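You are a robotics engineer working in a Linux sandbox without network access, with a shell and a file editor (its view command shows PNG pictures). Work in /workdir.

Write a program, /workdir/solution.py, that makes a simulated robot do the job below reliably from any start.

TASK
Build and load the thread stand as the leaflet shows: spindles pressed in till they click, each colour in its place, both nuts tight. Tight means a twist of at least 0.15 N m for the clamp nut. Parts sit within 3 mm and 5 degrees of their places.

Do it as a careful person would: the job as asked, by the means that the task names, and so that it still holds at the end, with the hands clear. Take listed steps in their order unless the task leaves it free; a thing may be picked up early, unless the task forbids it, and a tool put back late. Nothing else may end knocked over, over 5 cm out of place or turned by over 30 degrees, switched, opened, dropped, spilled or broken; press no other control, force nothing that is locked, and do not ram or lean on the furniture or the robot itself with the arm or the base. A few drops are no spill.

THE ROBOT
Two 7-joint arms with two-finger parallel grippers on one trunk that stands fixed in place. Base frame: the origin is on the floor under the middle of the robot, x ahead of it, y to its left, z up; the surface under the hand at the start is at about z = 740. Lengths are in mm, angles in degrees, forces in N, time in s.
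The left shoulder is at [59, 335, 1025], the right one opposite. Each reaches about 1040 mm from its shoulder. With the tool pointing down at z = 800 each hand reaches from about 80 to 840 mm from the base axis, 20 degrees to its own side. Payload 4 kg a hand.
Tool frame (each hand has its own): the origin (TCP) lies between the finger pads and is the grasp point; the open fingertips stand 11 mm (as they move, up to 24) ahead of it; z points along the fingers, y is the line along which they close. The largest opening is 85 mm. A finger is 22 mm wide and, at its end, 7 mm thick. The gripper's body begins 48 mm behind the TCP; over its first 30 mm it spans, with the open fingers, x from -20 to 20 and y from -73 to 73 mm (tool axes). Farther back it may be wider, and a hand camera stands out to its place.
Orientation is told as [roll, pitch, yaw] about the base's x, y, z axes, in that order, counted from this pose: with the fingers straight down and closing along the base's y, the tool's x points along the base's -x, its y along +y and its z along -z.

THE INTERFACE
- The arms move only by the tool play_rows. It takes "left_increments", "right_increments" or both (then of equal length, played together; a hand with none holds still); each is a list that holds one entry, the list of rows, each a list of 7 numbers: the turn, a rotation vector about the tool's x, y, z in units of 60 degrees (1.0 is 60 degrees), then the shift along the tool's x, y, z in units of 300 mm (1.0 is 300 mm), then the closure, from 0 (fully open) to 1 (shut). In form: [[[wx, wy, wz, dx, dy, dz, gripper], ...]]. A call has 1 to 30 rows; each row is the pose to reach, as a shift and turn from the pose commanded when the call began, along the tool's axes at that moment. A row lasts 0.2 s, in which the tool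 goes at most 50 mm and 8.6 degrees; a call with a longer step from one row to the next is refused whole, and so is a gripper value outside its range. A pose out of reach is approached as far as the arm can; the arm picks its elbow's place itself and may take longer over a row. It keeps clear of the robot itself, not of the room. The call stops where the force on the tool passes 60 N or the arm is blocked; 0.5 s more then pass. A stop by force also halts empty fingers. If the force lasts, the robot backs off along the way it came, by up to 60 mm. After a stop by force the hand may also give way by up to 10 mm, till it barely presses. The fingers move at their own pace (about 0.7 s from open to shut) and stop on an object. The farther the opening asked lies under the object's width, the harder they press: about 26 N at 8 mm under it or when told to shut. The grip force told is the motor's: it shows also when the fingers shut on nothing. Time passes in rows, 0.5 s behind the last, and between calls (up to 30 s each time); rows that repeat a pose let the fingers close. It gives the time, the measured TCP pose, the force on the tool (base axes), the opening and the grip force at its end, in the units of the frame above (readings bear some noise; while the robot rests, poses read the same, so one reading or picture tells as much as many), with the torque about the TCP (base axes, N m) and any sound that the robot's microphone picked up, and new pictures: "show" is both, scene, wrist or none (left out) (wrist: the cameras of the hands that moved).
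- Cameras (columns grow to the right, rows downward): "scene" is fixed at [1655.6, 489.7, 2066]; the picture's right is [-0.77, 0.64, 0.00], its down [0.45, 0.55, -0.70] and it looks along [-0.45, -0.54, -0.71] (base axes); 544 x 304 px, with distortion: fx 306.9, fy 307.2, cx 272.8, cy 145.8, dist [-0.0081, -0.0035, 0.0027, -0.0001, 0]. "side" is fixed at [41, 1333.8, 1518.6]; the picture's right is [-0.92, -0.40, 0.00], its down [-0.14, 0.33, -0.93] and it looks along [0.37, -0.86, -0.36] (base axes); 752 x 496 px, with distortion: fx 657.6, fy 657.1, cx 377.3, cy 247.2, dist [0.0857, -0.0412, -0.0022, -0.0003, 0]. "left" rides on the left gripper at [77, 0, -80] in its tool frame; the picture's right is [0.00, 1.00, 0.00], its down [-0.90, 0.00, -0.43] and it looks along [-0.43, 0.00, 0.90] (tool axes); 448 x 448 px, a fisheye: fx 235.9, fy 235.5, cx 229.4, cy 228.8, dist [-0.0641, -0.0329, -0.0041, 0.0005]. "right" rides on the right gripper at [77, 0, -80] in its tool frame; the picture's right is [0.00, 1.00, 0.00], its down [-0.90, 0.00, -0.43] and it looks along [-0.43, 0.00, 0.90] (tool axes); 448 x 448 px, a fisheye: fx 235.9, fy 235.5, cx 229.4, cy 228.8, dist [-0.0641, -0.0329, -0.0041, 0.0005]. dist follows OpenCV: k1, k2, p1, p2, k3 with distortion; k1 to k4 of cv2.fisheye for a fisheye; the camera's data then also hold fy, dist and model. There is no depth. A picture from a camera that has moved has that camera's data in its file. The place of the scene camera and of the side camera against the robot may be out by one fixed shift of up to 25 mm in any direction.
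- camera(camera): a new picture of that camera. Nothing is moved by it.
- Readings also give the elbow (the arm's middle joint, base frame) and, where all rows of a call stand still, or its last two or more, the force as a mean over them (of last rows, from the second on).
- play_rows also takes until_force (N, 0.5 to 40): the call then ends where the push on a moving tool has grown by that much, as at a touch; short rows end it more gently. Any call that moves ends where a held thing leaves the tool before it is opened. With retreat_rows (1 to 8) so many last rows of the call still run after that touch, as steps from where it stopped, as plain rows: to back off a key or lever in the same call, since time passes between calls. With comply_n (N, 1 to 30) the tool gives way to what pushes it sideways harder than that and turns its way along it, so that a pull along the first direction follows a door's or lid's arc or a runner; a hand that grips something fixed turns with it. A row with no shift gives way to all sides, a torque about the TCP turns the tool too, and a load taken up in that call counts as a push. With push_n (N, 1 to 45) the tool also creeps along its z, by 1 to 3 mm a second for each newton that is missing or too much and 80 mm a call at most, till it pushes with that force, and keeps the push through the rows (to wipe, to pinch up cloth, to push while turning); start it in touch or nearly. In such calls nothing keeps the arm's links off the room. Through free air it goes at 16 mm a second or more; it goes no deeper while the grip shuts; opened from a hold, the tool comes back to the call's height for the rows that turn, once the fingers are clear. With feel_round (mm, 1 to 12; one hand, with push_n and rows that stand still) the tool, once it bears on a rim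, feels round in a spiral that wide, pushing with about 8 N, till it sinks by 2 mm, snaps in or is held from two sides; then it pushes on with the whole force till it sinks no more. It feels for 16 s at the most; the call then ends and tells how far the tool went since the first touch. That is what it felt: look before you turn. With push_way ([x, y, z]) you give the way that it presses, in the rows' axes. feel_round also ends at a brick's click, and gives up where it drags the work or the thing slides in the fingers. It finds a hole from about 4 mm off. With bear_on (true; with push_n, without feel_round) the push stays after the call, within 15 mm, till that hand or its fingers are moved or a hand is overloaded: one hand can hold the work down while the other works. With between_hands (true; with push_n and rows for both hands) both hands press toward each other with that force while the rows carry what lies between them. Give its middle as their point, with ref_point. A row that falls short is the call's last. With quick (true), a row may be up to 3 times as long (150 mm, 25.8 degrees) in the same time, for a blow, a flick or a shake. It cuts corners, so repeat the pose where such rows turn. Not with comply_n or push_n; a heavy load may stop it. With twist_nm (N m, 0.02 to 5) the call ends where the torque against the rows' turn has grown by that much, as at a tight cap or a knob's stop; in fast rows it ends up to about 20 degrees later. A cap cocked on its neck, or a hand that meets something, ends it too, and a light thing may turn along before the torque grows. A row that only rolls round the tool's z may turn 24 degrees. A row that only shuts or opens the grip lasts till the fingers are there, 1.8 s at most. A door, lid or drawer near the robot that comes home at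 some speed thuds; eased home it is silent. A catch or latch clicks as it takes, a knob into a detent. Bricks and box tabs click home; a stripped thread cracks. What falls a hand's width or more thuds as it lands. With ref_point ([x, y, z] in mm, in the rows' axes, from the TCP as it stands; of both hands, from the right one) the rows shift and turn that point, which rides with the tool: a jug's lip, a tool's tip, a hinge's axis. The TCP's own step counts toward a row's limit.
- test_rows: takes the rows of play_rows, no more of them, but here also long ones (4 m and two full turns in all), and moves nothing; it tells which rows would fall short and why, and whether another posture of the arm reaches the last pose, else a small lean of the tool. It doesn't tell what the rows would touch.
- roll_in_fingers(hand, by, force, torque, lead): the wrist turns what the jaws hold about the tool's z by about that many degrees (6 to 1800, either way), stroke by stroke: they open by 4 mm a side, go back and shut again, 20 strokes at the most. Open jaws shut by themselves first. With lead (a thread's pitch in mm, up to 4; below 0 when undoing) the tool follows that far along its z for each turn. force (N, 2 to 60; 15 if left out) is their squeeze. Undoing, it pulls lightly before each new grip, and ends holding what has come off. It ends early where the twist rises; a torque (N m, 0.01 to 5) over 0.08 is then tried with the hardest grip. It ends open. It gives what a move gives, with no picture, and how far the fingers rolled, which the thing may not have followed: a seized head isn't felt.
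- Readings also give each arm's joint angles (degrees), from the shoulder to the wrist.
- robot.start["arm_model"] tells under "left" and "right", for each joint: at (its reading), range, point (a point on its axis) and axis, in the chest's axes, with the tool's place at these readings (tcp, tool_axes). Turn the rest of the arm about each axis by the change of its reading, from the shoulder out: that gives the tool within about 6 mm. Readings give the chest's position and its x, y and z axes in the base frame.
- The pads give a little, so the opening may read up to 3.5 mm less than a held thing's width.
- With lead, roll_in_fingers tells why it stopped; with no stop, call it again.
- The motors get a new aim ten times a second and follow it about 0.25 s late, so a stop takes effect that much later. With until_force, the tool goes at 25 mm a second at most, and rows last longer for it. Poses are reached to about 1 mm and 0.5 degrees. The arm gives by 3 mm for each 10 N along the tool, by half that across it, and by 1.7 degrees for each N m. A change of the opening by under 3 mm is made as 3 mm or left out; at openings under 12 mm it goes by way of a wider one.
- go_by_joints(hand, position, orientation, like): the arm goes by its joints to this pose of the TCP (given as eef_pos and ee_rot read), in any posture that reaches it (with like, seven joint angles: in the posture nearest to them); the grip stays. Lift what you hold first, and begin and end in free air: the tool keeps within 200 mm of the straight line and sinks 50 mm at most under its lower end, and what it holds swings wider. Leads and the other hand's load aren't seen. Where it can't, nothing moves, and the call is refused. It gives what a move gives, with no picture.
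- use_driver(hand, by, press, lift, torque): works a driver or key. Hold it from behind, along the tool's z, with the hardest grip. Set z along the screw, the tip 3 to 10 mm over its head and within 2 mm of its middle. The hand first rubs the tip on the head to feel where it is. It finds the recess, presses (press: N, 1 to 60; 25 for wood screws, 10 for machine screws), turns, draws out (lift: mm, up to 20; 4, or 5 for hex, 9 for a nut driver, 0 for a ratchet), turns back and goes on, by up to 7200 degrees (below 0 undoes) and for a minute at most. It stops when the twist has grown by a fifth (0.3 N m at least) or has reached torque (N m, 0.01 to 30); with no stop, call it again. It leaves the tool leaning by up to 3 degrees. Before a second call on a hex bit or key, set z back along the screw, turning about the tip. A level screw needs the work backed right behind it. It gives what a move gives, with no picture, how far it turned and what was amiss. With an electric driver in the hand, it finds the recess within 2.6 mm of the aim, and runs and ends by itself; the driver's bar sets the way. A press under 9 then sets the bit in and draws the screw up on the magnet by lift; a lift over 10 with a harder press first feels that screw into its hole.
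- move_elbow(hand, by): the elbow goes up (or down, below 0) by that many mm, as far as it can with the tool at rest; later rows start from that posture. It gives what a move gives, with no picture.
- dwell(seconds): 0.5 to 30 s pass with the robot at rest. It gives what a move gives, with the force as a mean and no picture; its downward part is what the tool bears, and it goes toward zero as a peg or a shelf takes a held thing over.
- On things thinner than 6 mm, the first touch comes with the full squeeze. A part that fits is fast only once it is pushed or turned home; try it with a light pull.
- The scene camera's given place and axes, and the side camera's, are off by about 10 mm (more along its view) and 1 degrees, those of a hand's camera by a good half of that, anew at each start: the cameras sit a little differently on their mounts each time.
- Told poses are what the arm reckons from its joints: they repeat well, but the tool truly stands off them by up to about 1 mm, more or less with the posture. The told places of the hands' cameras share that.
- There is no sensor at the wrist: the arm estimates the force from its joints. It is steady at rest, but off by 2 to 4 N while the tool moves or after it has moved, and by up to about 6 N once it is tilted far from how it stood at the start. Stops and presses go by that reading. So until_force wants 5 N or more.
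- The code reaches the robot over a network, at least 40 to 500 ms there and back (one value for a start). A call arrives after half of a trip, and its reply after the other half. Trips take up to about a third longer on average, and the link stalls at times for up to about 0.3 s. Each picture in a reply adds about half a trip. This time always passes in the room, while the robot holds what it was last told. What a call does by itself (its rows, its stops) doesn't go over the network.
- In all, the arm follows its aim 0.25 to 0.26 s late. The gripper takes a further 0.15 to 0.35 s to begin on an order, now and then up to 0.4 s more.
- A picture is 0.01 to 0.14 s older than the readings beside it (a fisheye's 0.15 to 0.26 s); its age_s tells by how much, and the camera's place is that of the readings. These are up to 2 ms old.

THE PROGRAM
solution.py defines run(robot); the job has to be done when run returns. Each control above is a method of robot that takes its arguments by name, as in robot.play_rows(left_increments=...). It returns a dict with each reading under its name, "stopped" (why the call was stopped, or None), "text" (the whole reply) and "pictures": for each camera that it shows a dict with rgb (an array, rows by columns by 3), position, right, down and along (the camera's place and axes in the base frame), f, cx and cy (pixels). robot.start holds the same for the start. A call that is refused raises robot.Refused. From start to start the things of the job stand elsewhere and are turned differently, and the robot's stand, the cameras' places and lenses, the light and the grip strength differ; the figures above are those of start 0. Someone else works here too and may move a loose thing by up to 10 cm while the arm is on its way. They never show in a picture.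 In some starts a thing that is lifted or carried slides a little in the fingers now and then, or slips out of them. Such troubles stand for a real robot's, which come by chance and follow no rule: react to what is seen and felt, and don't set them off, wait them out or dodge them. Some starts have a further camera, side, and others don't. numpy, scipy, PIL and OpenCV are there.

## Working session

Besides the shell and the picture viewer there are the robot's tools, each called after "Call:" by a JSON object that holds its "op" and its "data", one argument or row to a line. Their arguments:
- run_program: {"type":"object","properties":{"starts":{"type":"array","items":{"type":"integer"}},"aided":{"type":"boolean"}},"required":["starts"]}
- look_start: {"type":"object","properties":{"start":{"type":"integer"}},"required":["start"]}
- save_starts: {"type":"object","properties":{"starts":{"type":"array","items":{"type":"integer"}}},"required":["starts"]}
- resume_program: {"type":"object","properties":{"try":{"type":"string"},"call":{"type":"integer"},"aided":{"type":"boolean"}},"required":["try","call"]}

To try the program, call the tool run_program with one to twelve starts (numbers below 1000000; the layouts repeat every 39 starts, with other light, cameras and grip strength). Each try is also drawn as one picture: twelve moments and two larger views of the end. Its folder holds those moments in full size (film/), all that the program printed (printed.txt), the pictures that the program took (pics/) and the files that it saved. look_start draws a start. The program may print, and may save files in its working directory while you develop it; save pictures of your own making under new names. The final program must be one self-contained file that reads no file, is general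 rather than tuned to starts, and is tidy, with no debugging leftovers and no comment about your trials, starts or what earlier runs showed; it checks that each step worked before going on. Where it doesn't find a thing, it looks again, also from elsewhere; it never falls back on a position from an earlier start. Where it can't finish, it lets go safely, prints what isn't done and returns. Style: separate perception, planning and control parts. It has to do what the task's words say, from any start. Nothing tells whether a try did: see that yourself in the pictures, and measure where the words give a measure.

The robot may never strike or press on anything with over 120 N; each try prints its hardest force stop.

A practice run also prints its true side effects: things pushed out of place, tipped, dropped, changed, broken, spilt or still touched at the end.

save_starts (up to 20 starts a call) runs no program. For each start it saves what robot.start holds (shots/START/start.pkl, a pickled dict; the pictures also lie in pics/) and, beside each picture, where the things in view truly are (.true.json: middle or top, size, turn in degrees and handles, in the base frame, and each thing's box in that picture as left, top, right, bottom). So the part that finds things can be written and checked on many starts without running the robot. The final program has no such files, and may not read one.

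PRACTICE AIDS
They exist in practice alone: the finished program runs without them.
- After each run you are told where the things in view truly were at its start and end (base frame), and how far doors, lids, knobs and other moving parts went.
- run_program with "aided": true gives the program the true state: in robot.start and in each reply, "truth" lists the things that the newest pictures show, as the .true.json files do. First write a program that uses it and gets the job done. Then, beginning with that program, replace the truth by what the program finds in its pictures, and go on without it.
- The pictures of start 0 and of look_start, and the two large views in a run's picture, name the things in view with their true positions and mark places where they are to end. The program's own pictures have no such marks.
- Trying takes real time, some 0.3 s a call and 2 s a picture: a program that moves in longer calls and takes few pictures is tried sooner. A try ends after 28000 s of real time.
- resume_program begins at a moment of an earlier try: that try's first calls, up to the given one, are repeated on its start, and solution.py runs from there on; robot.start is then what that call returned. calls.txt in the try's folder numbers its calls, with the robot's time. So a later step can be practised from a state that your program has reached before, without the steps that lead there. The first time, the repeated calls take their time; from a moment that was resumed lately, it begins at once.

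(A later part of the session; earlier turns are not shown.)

```bash
cd /workdir && cat src/d_grasp.py src/f_arm.py
```

```text
BACK_OFF, STEEPEST = 35.0, 72.0
# Ever tighter ways to work: the room between each open finger and the thing, a scale for the side margins, a cost.
TIGHTNESS = ((7.0, 2.4, 0.0), (7.0, 1.6, 0.6), (7.0, 1.0, 1.5), (4.5, 1.0, 3.0), (3.0, 0.4, 7.0))


@lru_cache(maxsize=None)
def holds_on(kind, grip):
    """Tool poses in a kind's frame, by lean and offset, and their costs: infinite where the pads bear badly."""
    tip, line = fingertip(grip.width), np.outer(spread(*grip.span, 0.5), UP)
    skin = apply(inverse(grip.frame), kind.skin)
    wide = np.abs(skin[:, 1]) > grip.width / 2 + 1.2
    on_pad = grid(spread(-21, 21, 3), (0,), tip - spread(-8, 26, 2))
    poses, costs = [], []
    for lean in spread(-150, 150, 10):
        pose = shifted(turn(Y, 180 + lean), line.mean(0))
        x, _, z = (apply(inverse(pose), line) + on_pad[:, None]).T
        bearing = ramp(np.minimum.reduce([PAD_WIDTH / 2 - np.abs(x), tip - z, z - tip + PAD_LENGTH]), 0, 4)
        share = bearing.sum(0) / min(len(line), 40)
        aside = np.abs((bearing * x).sum(0)) / (bearing.sum(0) + 0.1)
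        points = apply(inverse(pose), skin) + on_pad[:, None]
        fouls = (np.abs(points[:, wide, 0]) < PAD_WIDTH / 2 + 2.5) & (points[:, wide, 2] < tip + 2.5)
        fouls = fouls.any(1) | (points[..., 2] < -30).any(1) | (share < 0.42)
        poses.append(grip.frame @ shifted(np.tile(pose, (len(on_pad), 1, 1)), -on_pad @ pose[:3, :3].T))
        costs.append(np.where(fouls, np.inf, grip.cost + 3 * np.maximum(1.2 - share, 0) + aside / 5))
    return np.array(poses), np.array(costs)


def is_axial(holds):
    """Whether the tool's z lies on the held thing's axis."""
    return (holds[..., 2, 2] < -0.999) & (norm(holds[..., :2, 3]) < 1.4)


def awkwardness(tools):
    """A cost for leaning the tool, and more so for fingers that do not close on the level."""
    lean = angle_between(tools[..., :3, 2], -UP)
    return np.where(lean < STEEPEST, (lean / 45) ** 2 + 3 * np.abs(tools[..., 2, 1]), np.inf)


def backed_off(tool, by=BACK_OFF):
    return tool @ pose_of(-by * UP)


def room_to_work(terrain, tool, width, opening, aside):
    """How much lower the tool could be and still come in open, close on a width, open again and leave."""
    way_in = np.array([backed_off(tool, by) for by in spread(0, BACK_OFF, 18)])
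    return min(terrain.room(way_in, hand_shape(opening), aside).min(),
               terrain.room(tool[None], hand_shape(width), aside)[0])


def hover_over(model, tool, terrain):
    """Where the hand, wide open, has a good look at the place where it grips."""
    hover = shifted(backed_off(tool), 35 * UP)
    lack = max(0.0, -terrain.room(hover[None], hand_shape(FULL_GAP), aside=1.5)[0])
    return model.within_reach([shifted(hover, lack * UP)])[0]


@dataclass
class Stop:
    """One end of a move: the thing's pose there, and how wide the fingers may open."""
    pose: np.ndarray
    opening: float


@dataclass
class Move:
    """A thing carried by one hand. The hold is the tool's pose in the thing's frame."""
    thing: Thing
    hand: str
    grip: Grip
    hold: np.ndarray
    start: Stop
    end: Stop
    cost: float = 0.0
    rest: np.ndarray = None         # where it comes to rest if it is only set down

    @property
    def shape(self):
        return (*hand_shape(self.grip.width), (apply(inverse(self.hold), self.thing.kind.skin), 4.0, 2.0))

    def lack_of_room(self, stop, terrain):
        return max(0.0, -room_to_work(terrain, stop.pose @ self.hold, self.grip.width, stop.opening, aside=0.4))

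    def adapt(self, terrain):
        """Aims anew at the thing, which has been seen again. Returns whether the move still suits it."""
        aim = self.start.pose @ self.hold
        self.start.pose = self.thing.like(self.start.pose)
        change, lack = inverse(aim) @ self.start.pose @ self.hold, self.lack_of_room(self.start, terrain)
        self.hold = shifted(self.hold, lack * self.start.pose[2, :3])
        return lack < 3 and norm(change[:3, 3]) < 12 and norm(turn_vector(change)) < 10

    def close_at(self, tool):
        """Notes where the fingers truly closed; they centre the thing between them."""
        self.hold = self.hold @ pose_of(apply(inverse(self.start.pose @ self.hold), tool[:3, 3]) * (1, 0, 1))


class Reach:
    """What it costs each hand to have a thing in its fingers: by hand, site, twin, lean and offset."""

    def __init__(self, planner, width, stances, holds, is_open):
        self.terrain, self.width, self.stances = planner.terrain, width, stances
        self.tools = stances[:, :, None, None] @ holds
        costs = np.where(is_open, awkwardness(self.tools), np.inf)
        is_open, (room, aside, _) = np.isfinite(costs), TIGHTNESS[-1]
        clears = self.terrain.room(self.tools[is_open], hand_shape(width + 2 * room, coarse=True), aside) > 0
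        costs[is_open] += np.where(clears, 0, np.inf)
        is_open = np.isfinite(costs).any(-1)
        self.costs = np.array([costs] * len(HANDS))
        for model, costs in zip(planner.models, self.costs):
            effort = model.solve(self.tools[is_open][:, 0], rise=65)[1]
            costs[is_open] += (effort + planner.whim(len(effort)))[:, None]
        self.least, self.openings = self.costs.min(2), {}

    def best(self, hand, site, lean, offset):
        """The stop at the cheapest twin, if that has had its close check. Otherwise it gets that now."""
        site = min(site, len(self.stances) - 1)
        twin = self.costs[hand, site, :, lean, offset].argmin()
        entry, extra = (site, twin, lean, offset), np.inf
        if entry in self.openings:
            return Stop(self.stances[site, twin], self.openings[entry])
        for room, aside, cost in TIGHTNESS:
            if room_to_work(self.terrain, self.tools[entry], self.width, self.width + 2 * room, aside) > 0:
                self.openings[entry], extra = self.width + 2 * room, cost
                break
        self.costs[(slice(None), *entry)] += extra
        self.least[:, site] = self.costs[:, site].min(1)
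        return None


class Leg:
    """The ways to carry a thing in one grip between two sets of stances, each by site and twin."""
    OFFSETS = 6

    def __init__(self, planner, grip, starts, ends, axial=False):
        self.thing, self.grip = planner.thing, grip
        holds, costs = holds_on(self.thing.kind, grip)
        ranks = np.where(is_axial(holds) | (not axial), costs, np.inf)
        for stances in (starts, ends):
            samples, is_open = stances[::-(-len(stances) // 8)].reshape(-1, 1, 4, 4), np.isfinite(ranks)
            ranks[is_open] += self._fingertip_costs(planner.terrain, samples @ holds[is_open]).min(0)
        chosen = np.arange(len(holds))[:, None], np.argsort(ranks, axis=1)[:, :self.OFFSETS]
        self.holds, self.costs = holds[chosen], costs[chosen] + planner.hand_costs[:, None, None, None]
        self.ends = [Reach(planner, grip.width, stances, self.holds, np.isfinite(ranks[chosen]))
                     for stances in (starts, ends)]

    def _fingertip_costs(self, terrain, tools):
        """A quick guess at the cost of each tool pose, from the room at its fingertips alone."""
        leaning, costs = awkwardness(tools), np.full(tools.shape[:-2], np.inf)
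        is_open = np.isfinite(leaning)
        for room, aside, cost in TIGHTNESS[::-2]:
            inner, outer = self.grip.width / 2, self.grip.width / 2 + room + 7.5
            tips = grid((-PAD_WIDTH / 2, PAD_WIDTH / 2), (-outer, -inner, inner, outer), [fingertip(self.grip.width)])
            is_open[is_open] = terrain.room(tools[is_open], [(tips, *FINGER_MARGINS)], aside) > 0
            costs[is_open] = leaning[is_open] + cost
        return costs

    def totals(self):
        """The costs by hand, site, lean and offset."""
        return self.ends[0].least + self.ends[1].least + self.costs

    def move(self, site):
        """The cheapest move for a site, or None if that was still to be checked."""
        totals = self.totals()[:, site]
        hand, lean, offset = np.unravel_index(totals.argmin(), totals.shape)
        stops = [reach.best(hand, site, lean, offset) for reach in self.ends]
        return Move(self.thing, HANDS[hand], self.grip, self.holds[lean, offset], *stops) if all(stops) else None


class Planner:
    """Finds how one thing gets to a place: straight there, or by way of a free spot on the mat."""
    DETOUR = 3.0

    def __init__(self, thing, terrain, models, busy_hand, setbacks):
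        self.thing, self.kind, self.terrain, self.models = thing, thing.kind, terrain, models
        self.hand_costs = np.array([0.5 * (hand != busy_hand) for hand in HANDS])
        self.setbacks, self.random = setbacks, np.random.default_rng(setbacks)
        level = axis_pose(thing.pose[:3, 3], thing.pose[:3, 2])
        self.starts = (thing.like(level) @ self.kind.symmetries)[None]

    def whim(self, count):
        """Costs by chance, so that another way is tried after setbacks."""
        return 0.7 * self.setbacks * self.random.random(count)

    def _last_leg(self, starts, place):
        ends = place @ self.kind.symmetries[:len(self.kind.symmetries) // (1 + self.kind.reversible)]
        return Leg(self, self.kind.grips[0], starts, ends[None], axial=self.kind is NUT)

    @staticmethod
    def _cheapest(legs, costs, limit=np.inf):
        """The site at which the legs together cost least, and the first leg's move for it."""
        while True:
            totals = costs + sum(leg.totals().min((0, 2, 3)) for leg in legs)
            site = totals.argmin()
            if totals[site] >= limit:
                return site, None
            moves = [leg.move(site) for leg in legs]
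            if all(moves):
                moves[0].cost = totals[site]
                return site, moves[0]

    def direct(self, place):
        return self._cheapest([self._last_leg(self.starts, place)], 0.0)[1]

    def by_detour(self, place, limit):
        """A move that sets the thing down where it is easier to take on, for a cost under the limit, or None."""
        sites = [(spot, azimuth) for spot in self._free_spots(place) for azimuth in range(0, 360, 20)]
        far = np.array([norm(spot - self.thing.middle) + norm(spot - place[:3, 3]) for spot, _ in sites])
        best, both_ways = None, np.array([np.eye(4), turn(UP, 180)])
        for let_go, rest in self.kind.set_down if sites else ():
            ends, rests = (np.array([shifted(resting(self.kind, tilt, azimuth), spot) @ both_ways
                                     for spot, azimuth in sites]) for tilt in (let_go, rest))
            is_halfway = self.kind.reversible and rest
            onward = [] if is_halfway else [self._last_leg(rests, place)]
            costs = self.DETOUR + far / 1000 + (let_go - rest) / 40 + 12 * bool(is_halfway)
            for grip in self.kind.grips:
                if limit > costs.min() + grip.cost + 3:
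                    site, move = self._cheapest([Leg(self, grip, self.starts, shifted(ends, UP)), *onward], costs, limit)
                    if move:
                        best, limit, move.rest = move, move.cost, rests[site, 0]
        return best

    def _free_spots(self, place, count=10):
        """Spots on the mat, well apart, that have the most room around them."""
        spots = place[:3, 3] * (1, 1, 0) + grid(spread(-260, 260, 13), spread(-450, 450, 15), (MAT_TOP,))
        reach = self.kind.size / 2
        is_free = np.abs(self.terrain.height(spots, reach + 4) - MAT_TOP) < 1.5
        for offset in (reach + 25) * circle(8):
            is_free &= self.terrain.height(spots + offset) > MAT_TOP - 1.5
        room = sum(self.terrain.height(spots, reach + more) < MAT_TOP + 20 for more in (20, 45, 80))
        upright = shifted(np.tile(pose_of(rotation=TOOL_DOWN), (len(spots), 1, 1)), spots + 30 * UP)
        is_free &= np.any([model.excess(upright) < -30 for model in self.models], axis=0)
        merit, chosen = np.where(is_free, room - norm(spots - place[:3, 3]) / 200, -np.inf), []
        while len(chosen) < count and np.isfinite(merit.max()):
            chosen.append(spots[merit.argmax()])
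            merit[norm(spots - chosen[-1]) < 85] = -np.inf
        return chosen


def best_move(planners, place):
    """The cheapest first move for any of the things, or None."""
    best = min(filter(None, [planner.direct(place) for planner in planners]), key=lambda move: move.cost, default=None)
    for planner in planners:
        if best is None or best.cost > (8 if best.rest is None else 11):
            best = planner.by_detour(place, best.cost if best else np.inf) or best
    return best


# ======================================================================================
# Control
# ======================================================================================

class Setback(Exception):
    """A step did not go as planned; the job looks again and goes on from what it finds."""


class Arm:
    """One arm of the robot: its readings, its commanded pose and its elementary moves."""
    ROWS, TOUCH = 30, 10.0

    def __init__(self, robot, hand):
        self.robot, self.hand = robot, hand
        self.model = ArmModel(robot.start, hand)
        self.reply = robot.start
        self.pose = self.measured
        self.opening = FULL_GAP
        self.clicked = False

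    def reading(self, name):
        return np.array(self.reply[f"{self.hand}_{name}"], float)

    @property
    def measured(self):
        rotation = Rotation.from_euler("xyz", self.reading("ee_rot"), degrees=True).as_matrix()
        return pose_of(self.reading("eef_pos"), rotation @ TOOL_DOWN)

    @property
    def joints(self):
        return self.reading("joint angles")

    @property
    def gap(self):
        return float(self.reading("finger_gap"))

    def holds(self, width):
        return self.opening == 0 and abs(self.gap - width) < min(3.5, 0.7 * width)

    def _row(self, pose):
        step = inverse(self.pose) @ pose
        closure = np.clip(1 - self.opening / FULL_GAP, 0, 1)
        return np.r_[turn_vector(step) / 60, step[:3, 3] / 300, closure].tolist()

    def _call(self, control, **arguments):
        try:
            self.reply = getattr(self.robot, control)(**arguments)
        except self.robot.Refused as refusal:
            raise Setback(f"the robot refused a move: {refusal}") from refusal
        self.clicked |= bool(re.search(r"heard:.*(snap|click)", self.reply["text"]))

    def play(self, steps, **options):
        """Goes through the steps. Returns whether it came to their end."""
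        while steps:
            part, steps = steps[:self.ROWS], steps[self.ROWS:]
            self._call("play_rows", **{f"{self.hand}_increments": [[self._row(pose) for pose in part]]}, **options)
            if self.reply["stopped"] or "push_n" in options or "out of reach" in self.reply["text"]:
                self.pose = self.measured
                return False
            in_free_air = not options and norm(self.reading("wrist_force")) < 5
            self.pose = blend(part[-1], self.measured, 0.3 * in_free_air)
        return True

    def follow(self, steps):
        if not self.play(steps):
            raise Setback(f"the {self.hand} hand did not get there: {self.reply['stopped'] or 'out of reach'}")

    def move(self, *poses, pace=25.0):
        """Goes straight from pose to pose, at most pace mm in a row."""
        self.follow(in_steps([self.pose, *poses], pace))

    def set_gap(self, opening):
        if opening != self.opening:
            self.opening = opening
            self.play([self.pose])

    def feel_toward(self, pose):
        """Goes slowly toward a pose till it touches something, and rests there without pressing."""
        if self.play(in_steps([self.pose, pose], 4.0), until_force=self.TOUCH):
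            if norm((self.measured - pose)[:3, 3]) > 1.5:
                self.play([shifted(pose, (self.measured - pose)[:3, 3])])

    def press_down(self, force, **options):
        self.play([self.pose] * 6, push_n=force, push_way=(-UP @ self.pose[:3, :3]).tolist(), **options)

    def roll(self, by, **options):
        """Turns what the fingers hold, stroke by stroke. Returns how far they rolled."""
        self._call("roll_in_fingers", hand=self.hand, by=by, **options)
        self.pose, self.opening = self.measured, self.gap
        return abs(float(re.search(r"fingers rolled: *(-?[\d.]+)", self.reply["text"]).group(1)))

    def travel(self, goal, shape, terrain, then=()):
        """Goes over the terrain to the goal and comes to rest there."""
        steps = route(self.model, self.joints, self.pose, goal, shape, terrain, then)
        self.follow((steps or self._change_posture(goal, shape, terrain, then)) + [goal] * 2)

    def _change_posture(self, goal, shape, terrain, then):
        """Swings the elbow, in free air, to where the way to the goal is open. Returns that way."""
        free = shifted(self.pose, max(0.0, 60 - terrain.room(self.pose[None], shape, aside=2.0)[0]) * UP)
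        for swivel in self.model.SWIVELS:
            joints, cost = self.model.solve(free[None], swivels=[swivel])
            if np.isfinite(cost[0]) and route(self.model, joints[0], free, goal, shape, terrain, then):
                self.move(free)
                angles = Rotation.from_matrix(free[:3, :3] @ TOOL_DOWN).as_euler("xyz", degrees=True)
                self._call("go_by_joints", hand=self.hand, position=free[:3, 3].tolist(), orientation=angles.tolist(),
                           like=self.model.settle(joints[0], free).tolist())
                self.pose = self.measured
                steps = route(self.model, self.joints, self.pose, goal, shape, terrain, then)
                if steps:
                    return steps
        raise Setback(f"the {self.hand} arm finds no way there")
```

```bash
cd /workdir && cat src/g_job.py src/dev.py
```

```text
class Lookout:
    """Moves the hands' cameras about, one arm at a time, and hands their pictures to the scene."""
    OVERVIEWS = ((520, 0), (560, -220), (560, 220), (700, 0), (400, 0))
    SURVEY = ((130, 200), (130, 400), (-20, 460), (-170, 400), (-20, 300), (-170, 180))
    CLOSE_SURVEY = grid((-200, -60, 80, 200), (70, 210, 350, 490))
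    BASE_VIEWS = ((280, 0, 0, 15), (210, 0.25, -0.55, 60), (220, 0, 0.45, 120), (160, 0, 0, 180))
    PARTS = (BAR, *sorted(CONES, key=lambda kind: kind.look == "pale"), SPINDLE, NUT, BOBBIN, POST)

    def __init__(self, robot):
        self.robot, self.scene = robot, Scene()
        self.arms = {hand: Arm(robot, hand) for hand in HANDS}
        self.out = list(HANDS)      # the hands that are over the table
        self.unseen_top = POST_TOP  # how high things may reach that the scene does not know

    def airspace(self):
        return Terrain(self.scene.solids(), floor=self.unseen_top)

    def park(self, hand):
        arm = self.arms[hand]
        side = arm.model.side
        arm.opening = FULL_GAP
        arm.travel(pose_of((330, 480 * side, 1100), turn(UP, 90 * side)[:3, :3] @ TOOL_DOWN),
                   hand_shape(FULL_GAP), self.airspace())
        self.out.remove(hand)

    def use(self, hand):
        """The arm of a hand, once the other is out of its way."""
        for other in set(self.out) - {hand}:
            self.park(other)
        self.out = [hand]
        return self.arms[hand]

    def picture(self, arm):
        picture = self.robot.camera(camera=arm.hand)["pictures"][arm.hand]
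        return self.scene.view(picture, arm.hand, arm.measured, arm.gap)

    def look(self, hand, target, distance, **wishes):
        """A list with a view of the target, which is empty if the camera cannot get there."""
        arm, airspace = self.use(hand), self.airspace()
        pose = viewpoint(arm.model, arm.joints, np.asarray(target, float), distance, airspace, **wishes)
        if pose is None:
            return []
        try:
            arm.opening = FULL_GAP
            arm.travel(pose, hand_shape(FULL_GAP), airspace)
        except Setback:
            return []
        return [self.picture(arm)]

    def sweep(self, spots, distance):
        """Views of the spots, given from the base and mirrored, each side by the hand that belongs to it."""
        views = []
        for hand in sorted(HANDS, key=lambda hand: hand not in self.out):
            side = self.arms[hand].model.side
            for x, y in spots:
                target = (self.scene.base[0, 3] + x, self.scene.base[1, 3] + side * y, MAT_TOP)
                views += self.look(hand, target, distance, yaws=side * np.arange(60, 200, 15))
        return views

    def look_around(self, point, distance=250, reach=45):
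        """Views of a point from three sides."""
        hand = self.out[0]
        if self.arms[hand].model.side * point[1] < -150:
            hand = HANDS[1 - HANDS.index(hand)]
        sides = [direction(azimuth) for azimuth in (180, 60, -60)]
        return sum((self.look(hand, point + reach * side, distance, sight=-UP - 0.3 * side) for side in sides), [])

    def survey(self):
        """Finds the base, the fixtures and the parts, and how each camera is mounted."""
        for x, y in self.OVERVIEWS:
            views = self.look("right", (x, y, MAT_TOP), 380)
            if views and self.scene.find_base(views):
                break
        else:
            raise Setback("the base is not to be seen")
        views = self.sweep(self.SURVEY, 310)
        self.scene.find_fixtures(views)
        self.unseen_top = LOOSE_TOP
        for hand in HANDS:
            views += self._calibrate(hand, views)
        self.scene.find_fixtures(views)
        self._search_table(views, self.PARTS)
        if any(map(self.scene.lacking, self.PARTS)):
            self._search_table(self.sweep(self.CLOSE_SURVEY, 240), self.PARTS)

    def _calibrate(self, hand, earlier):
        model, middle, views = self.arms[hand].model, self.scene.base[:3, 3], []
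        outward = unit((middle - model.shoulder) * (1, 1, 0))
        for farther in (0, 30, 60):
            for distance, ahead, aside, yaw in self.BASE_VIEWS:
                sight = ahead * outward + aside * model.side * cross(UP, outward) - UP
                views += self.look(hand, middle, distance + farther, sight=sight,
                                   yaws=model.side * (yaw + np.array([-15, 0, 15])))
            if self.scene.calibrate(hand, earlier + views):
                return views
        raise Setback(f"the {hand} camera does not make out the base's holes")

    def _search_table(self, views, kinds):
        self.scene.find_parts(views, kinds, self.scene.base[:3, 3] + 10 * X, (260, 590))

    def search_near(self, kind, point):
        point = np.r_[point[:2], MAT_TOP]
        self.scene.find_parts(self.look_around(point), [kind], point, (190, 190))

    def find(self, kind):
        """The loose parts of a kind; if none is known, it looks over the whole table, and then more closely."""
        for spots, distance in ((self.SURVEY, 310), (self.CLOSE_SURVEY, 240)):
            if not self.scene.candidates(kind):
                self._search_table(self.sweep(spots, distance), [kind])
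        return self.scene.candidates(kind)


class Job:
    """Takes the leaflet's steps in their order, each until it has worked."""
    MOVES = 10
    CLICK_FORCE, SEEK_FORCE, SEEK_WIDTH = 25.0, 12.0, 6.0
    THREAD_LENGTH, THREAD_LEAD, TIGHT = 6.0, 0.8, 0.25

    def __init__(self, robot):
        self.lookout = Lookout(robot)
        self.scene = self.lookout.scene
        self.steps = list(STEPS)
        self.carried = None     # the move whose thing is in the fingers
        self.astray = None      # where a thing was last known that is no longer there

    def run(self):
        self.lookout.survey()
        while self.steps:
            self.take(self.steps[0])
            self.steps.pop(0)

    def finish(self):
        """Puts back what a hand still holds and takes the hands clear."""
        for _ in range(3):
            try:
                self.put_back()
                for hand in list(self.lookout.out):
                    self.lookout.park(hand)
                return
            except Setback as setback:
                print(f"While clearing the hands: {setback}")

    def take(self, step):
        setbacks = 0
        for _ in range(self.MOVES):
            try:
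                self.put_back()
                if self.astray is not None:
                    point, self.astray = self.astray, None
                    self.lookout.search_near(step.kind, point)
                move = self.plan(step, setbacks)
                self.pick(move)
                if move.rest is None:
                    return self.fit(move, step)
                self.set_down(move, move.end, move.rest)
            except Setback as setback:
                print(f"Setback with {step.name}: {setback}")
                setbacks += 1
        raise Setback(f"{step.name} could not be fitted")

    def plan(self, step, setbacks):
        things = self.lookout.find(step.kind)
        if not things:
            raise LookupError(f"{step.name} is not to be found")
        in_the_way = [thing for thing in things if self.scene.is_on_base(thing)]
        models = [arm.model for arm in self.lookout.arms.values()]
        planners = [Planner(thing, Terrain(self.scene.solids(without=thing)), models, self.lookout.out[0], setbacks)
                    for thing in in_the_way or things]
        move = best_move(planners, self.scene.base @ step.place)
        if move is None:
            self.lose(planners[0].thing)
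            raise Setback("there is no way to grip it as it was seen")
        return move

    def lose(self, thing):
        self.scene.loose.remove(thing)
        self.astray = thing.middle

    def pick(self, move):
        """Has a last look at the thing from above it, and grips it."""
        arm, thing, tool = self.lookout.use(move.hand), move.thing, move.start.pose @ move.hold
        arm.opening = FULL_GAP
        hover = hover_over(arm.model, tool, Terrain(self.scene.solids()))
        arm.travel(hover, hand_shape(FULL_GAP), self.lookout.airspace(), then=[backed_off(tool), tool])
        if not self.scene.recheck(thing, [self.lookout.picture(arm)]):
            self.lose(thing)
            raise Setback("it is not where it was seen")
        if not move.adapt(Terrain(self.scene.solids(without=thing))):
            raise Setback("it lies otherwise than it seemed")
        tool = move.start.pose @ move.hold
        arm.set_gap(move.start.opening)
        arm.move(shifted(backed_off(tool), 20 * UP), backed_off(tool))
        arm.feel_toward(tool)
        if norm((arm.measured - tool)[:3, 3]) < 3.5:
            arm.set_gap(0)
        if not arm.holds(move.grip.width):
            self.lose(thing)
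            self.withdraw(arm, move.start.opening)
            raise Setback("the fingers did not get hold of it")
        move.close_at(arm.measured)
        self.scene.loose.remove(thing)
        self.carried = move

    def withdraw(self, arm, opening):
        """Lets go, draws the fingers off and opens them wide. Returns the view from there."""
        tool = arm.pose
        arm.set_gap(opening)
        self.carried = None
        arm.move(backed_off(tool), hover_over(arm.model, tool, Terrain(self.scene.solids())), pace=18)
        arm.set_gap(FULL_GAP)
        return self.lookout.picture(arm)

    def lower(self, move, stop, is_exact=False):
        """Carries the thing over a stop and lowers it till it touches. Returns its height above the stop."""
        arm, terrain, tool = self.lookout.arms[move.hand], Terrain(self.scene.solids()), stop.pose @ move.hold
        rise = (max(0.0, -terrain.room(tool[None], move.shape[-1:])[0]) + 6) * UP
        arm.travel(shifted(tool, rise), move.shape, terrain, then=[tool, hover_over(arm.model, tool, terrain)])
        move.hold = self.scene.hold_in(self.lookout.picture(arm), move.thing.kind, move.hold)
        if is_exact and move.lack_of_room(stop, terrain) > 3:
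            raise Setback("it has slid in the fingers")
        if norm((stop.pose @ move.hold - tool)[:3, 3]) > 0.7:
            arm.move(shifted(stop.pose @ move.hold, rise))
        arm.clicked = False
        arm.feel_toward(shifted(stop.pose @ move.hold, -6 * UP))
        return self.height(move, stop)

    def height(self, move, stop):
        """How far the thing in the fingers stands above a stop."""
        arm = self.lookout.arms[move.hand]
        if not arm.holds(move.grip.width):
            raise Setback("it has slipped out of the fingers")
        return (arm.measured @ inverse(move.hold) - stop.pose)[2, 3]

    def set_down(self, move, stop, rest):
        arm, thing = self.lookout.arms[move.hand], move.thing
        if self.lower(move, stop) > 8:
            arm.press_down(self.SEEK_FORCE, feel_round=self.SEEK_WIDTH)
        thing.pose = rest
        self.scene.loose.append(thing)
        thing.views = [self.withdraw(arm, stop.opening)]

    def put_back(self):
        """Empties the hand after a setback: the thing goes back to where it came from, or has been dropped."""
        move = self.carried
        if move and self.lookout.arms[move.hand].holds(move.grip.width):
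            self.set_down(move, move.start, move.start.pose)
        elif move:
            arm = self.lookout.arms[move.hand]
            self.astray = arm.pose[:3, 3]
            self.withdraw(arm, move.start.opening)

    def fit(self, move, step):
        """Lowers the thing into its place, makes it fast and sees that it is there."""
        arm, thing, stop = self.lookout.arms[move.hand], move.thing, move.end
        stop.pose = self.scene.bases[move.hand] @ inverse(self.scene.base) @ stop.pose
        proud = self.THREAD_LENGTH if step.kind is NUT else 0.0
        force = self.CLICK_FORCE if step.kind is SPINDLE else self.SEEK_FORCE
        if self.lower(move, stop, is_exact=True) > proud + 3:
            arm.press_down(force, feel_round=self.SEEK_WIDTH)
        if step.kind is SPINDLE and not arm.clicked and self.height(move, stop) < 6:
            arm.press_down(force)
        if not (arm.clicked if step.kind is SPINDLE else self.height(move, stop) < proud + 3):
            raise Setback("it does not go home")
        if step.kind is NUT:
            self.tighten(arm)
        thing.pose = stop.pose
        self.scene.built.append(thing)
        views = [self.withdraw(arm, stop.opening)]
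        if not (self.scene.shows_in_place(thing, views)
                or self.scene.shows_in_place(thing, self.lookout.look_around(thing.middle, 200, 0) or views)):
            self.scene.built.remove(thing)
            self.astray = thing.middle
            raise Setback("it does not show in its place")

    def tighten(self, arm):
        rolled = 0.0
        while rolled < 4000:
            rolled += max(arm.roll(1800, lead=self.THREAD_LEAD, torque=self.TIGHT), 100)
            if "twist" in (arm.reply["stopped"] or ""):
                return
            if arm.reply["stopped"]:
                break
        arm.set_gap(0)
        raise Setback("it does not get tight")


def run(robot):
    job = Job(robot)
    try:
        job.run()
    except (Setback, LookupError) as trouble:
        print(f"Stopped: {trouble}. Not done: {', '.join(step.name for step in job.steps)}.")
    job.finish()


# ---- development hooks (not part of the final program)
import pickle as _pickle, time as _time, traceback as _tb
_log = open('log.txt', 'w'); _D = dict(views=[], events=[], truth=None, t=0.0, t0=_time.time())
def _f(a, n=1): return str(np.round(np.asarray(a, float), n).tolist()).replace(' ', '')
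def log(*a):
    _log.write('%6.1f ' % _D['t'] + ' '.join(map(str, a)) + '\n'); _log.flush()
_print = print
def print(*a):
    log('!!', *a); _print('%.0f' % _D['t'], *[str(x)[:150] for x in a])
_NAMES = {'spindle': 'cone spindle', 'bobbin': 'spare bobbin', 'nut': 'clamp nut', 'guide bar': 'thread guide bar', 'post': 'square post'}
def _true(thing, truth=None):
    n = _NAMES.get(thing.kind.name, thing.kind.name.replace('cone', 'mini cone'))
    T = [t for t in (truth or _D['truth'] or []) if t['name'] == n]
    if not T: return 'no truth'
    t = min(T, key=lambda t: norm(thing.middle - t['centre']))
    return 'true-seen %s tilt %s/%.0f' % (_f(np.array(t['centre']) - thing.middle), t['tilt'], thing.tilt)
def _save():
    _pickle.dump(dict(views=_D['views'], events=_D['events']), open('dev.pkl', 'wb'))
def _things(ts): return [(t.kind.name, t.pose.copy(), float(t.support)) for t in ts]
def _event(name, scene, **kw):
    _D['events'].append(dict(name=name, t=_D['t'], truth=_D['truth'], base=scene.base, bases=dict(scene.bases), mounts=dict(scene.mounts), fixtures=_things(scene.fixtures.values()), loose=_things(scene.loose), built=_things(scene.built), **kw))
def _wrap(cls, name):
    def deco(f):
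        old = getattr(cls, name); setattr(cls, name, lambda self, *a, **k: f(old, self, *a, **k))
    return deco
class _Robot:
    def __init__(s, r): s.r = r; s.start = r.start; s.Refused = r.Refused
    def __getattr__(s, name):
        def call(**kw):
            o = getattr(s.r, name)(**kw)
            if o.get('truth'): _D['truth'] = o['truth']
            if 'time' in o: _D['t'] = o['time']
            if name != 'camera':
                h = kw.get('hand') or ('left' if 'left_increments' in kw else 'right')
                rows = kw.get(h + '_increments', [[]])[0]; opt = {k: v for k, v in kw.items() if 'increments' not in k and k not in ('push_way', 'position', 'orientation', 'like', 'hand')}
                extra = [l[:160] for l in o['text'].split('\n') if l and not l.startswith(('left_', 'right_', 'time', 'chest')) and 'joints allow' not in l]
                log('    >', name[:4], h[0], len(rows), opt or '', _f(o[h + '_eef_pos']), _f(o[h + '_ee_rot'], 0), 'F', _f(o[h + '_wrist_force'], 0), 'gap', o[h + '_finger_gap'], extra or '')
            return o
        return call
@_wrap(Scene, 'view')
def _(old, self, picture, hand, tool, gap):
    v = old(self, picture, hand, tool, gap); v.n = len(_D['views'])
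    p = {k: picture[k] for k in ('position', 'right', 'down', 'along', 'f', 'fy', 'cx', 'cy', 'dist')}
    p['png'] = cv2.imencode('.png', np.ascontiguousarray(picture['rgb']))[1]
    _D['views'].append(dict(pic=p, hand=hand, tool=tool, gap=gap, t=_D['t'], truth=_D['truth'])); return v
@_wrap(Scene, 'find_base')
def _(old, self, views):
    r = old(self, views); log('base', r and _f(self.base[:3, 3])); return r
@_wrap(Scene, 'calibrate')
def _(old, self, hand, views):
    r = old(self, hand, views); log('calibrate', hand, r and (_f(self.bases[hand][:3, 3]), _f(angle_about(UP, X, self.bases[hand][:3, 0]), 2), _f(self.mounts[hand]))); return r
@_wrap(Scene, 'find_fixtures')
def _(old, self, views):
    old(self, views); log('fixtures', [(k.name, _f(t.pose[:3, 3] - self.base[:3, 3]), _f(angle_about(UP, X, t.pose[:3, 0])), _f(t.support, 2)) for k, t in self.fixtures.items()])
@_wrap(Scene, 'find_parts')
def _(old, self, views, kinds, centre, half):
    before = list(self.loose); _event('search', self, views=[v.n for v in views], kinds=[k.name for k in kinds], centre=centre, half=half)
    t = _time.time(); old(self, views, kinds, centre, half); log('search', _f(centre, 0), half, len(views), 'views %.0fs' % (_time.time() - t))
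    T = sum((_D['views'][v.n]['truth'] or [] for v in views), [])
    for th in self.loose:
        if th not in before: log('  found', th.kind.name, _f(th.middle, 0), '%.2f' % th.support, _true(th, T))
    _save()
@_wrap(Scene, 'recheck')
def _(old, self, thing, views):
    _event('recheck', self, index=self.loose.index(thing), views=[v.n for v in views], earlier=[v.n for v in thing.views]); m = thing.middle
    r = old(self, thing, views); log('recheck', r, 'view', views[0].n, '%.2f' % thing.support, 'moved', _f(thing.middle - m), _true(thing)); return r
@_wrap(Scene, 'shows_in_place')
def _(old, self, thing, views):
    _event('in_place', self, index=self.built.index(thing), views=[v.n for v in views])
    r = old(self, thing, views); log('in place', r, 'view', views[0].n, _true(thing)); _save(); return r
@_wrap(Scene, 'hold_in')
def _(old, self, view, kind, hold, *a):
    _event('hold', self, views=[view.n], kind=kind.name, hold=hold)
    r = old(self, view, kind, hold, *a); a, b = (Thing(kind, view.tool @ inverse(h)) for h in (hold, r))
    log('hold view', view.n, 'change', _f(b.middle - a.middle), '%.1f' % angle_between(a.pose[:3, 2], b.pose[:3, 2]), _true(b)); return r
@_wrap(Job, 'plan')
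def _(old, self, step, setbacks):
    _event('plan', self.scene, step=step.name, busy=self.lookout.out[0]); t = _time.time(); m = old(self, step, setbacks)
    tilt = lambda p: '%.0f' % angle_between((p.pose @ m.hold)[:3, 2], -UP)
    log('PLAN', step.name, m.hand, 'direct' if m.rest is None else 'detour to %s tilt %.0f' % (_f(m.end.pose[:3, 3], 0), angle_between(m.end.pose[:3, 2], UP)), 'cost %.1f' % m.cost, 'from', _f(m.thing.middle, 0), 'tilt %.0f' % m.thing.tilt, 'tool', tilt(m.start), tilt(m.end), 'hold', _f(m.hold[:3, 3]), 'w', m.grip.width, m.start.opening, m.end.opening, '%.1fs' % (_time.time() - t), 'real %.0f' % (_time.time() - _D['t0']))
    return m
@_wrap(Job, 'height')
def _(old, self, move, pose):
    r = old(self, move, pose); log('height %.1f' % r); return r
_run = run
def run(robot):
    try: _run(_Robot(robot))
    except Exception: log(_tb.format_exc()); _print(_tb.format_exc()[-600:])
    log('END real %.0f' % (_time.time() - _D['t0'])); _save()
```

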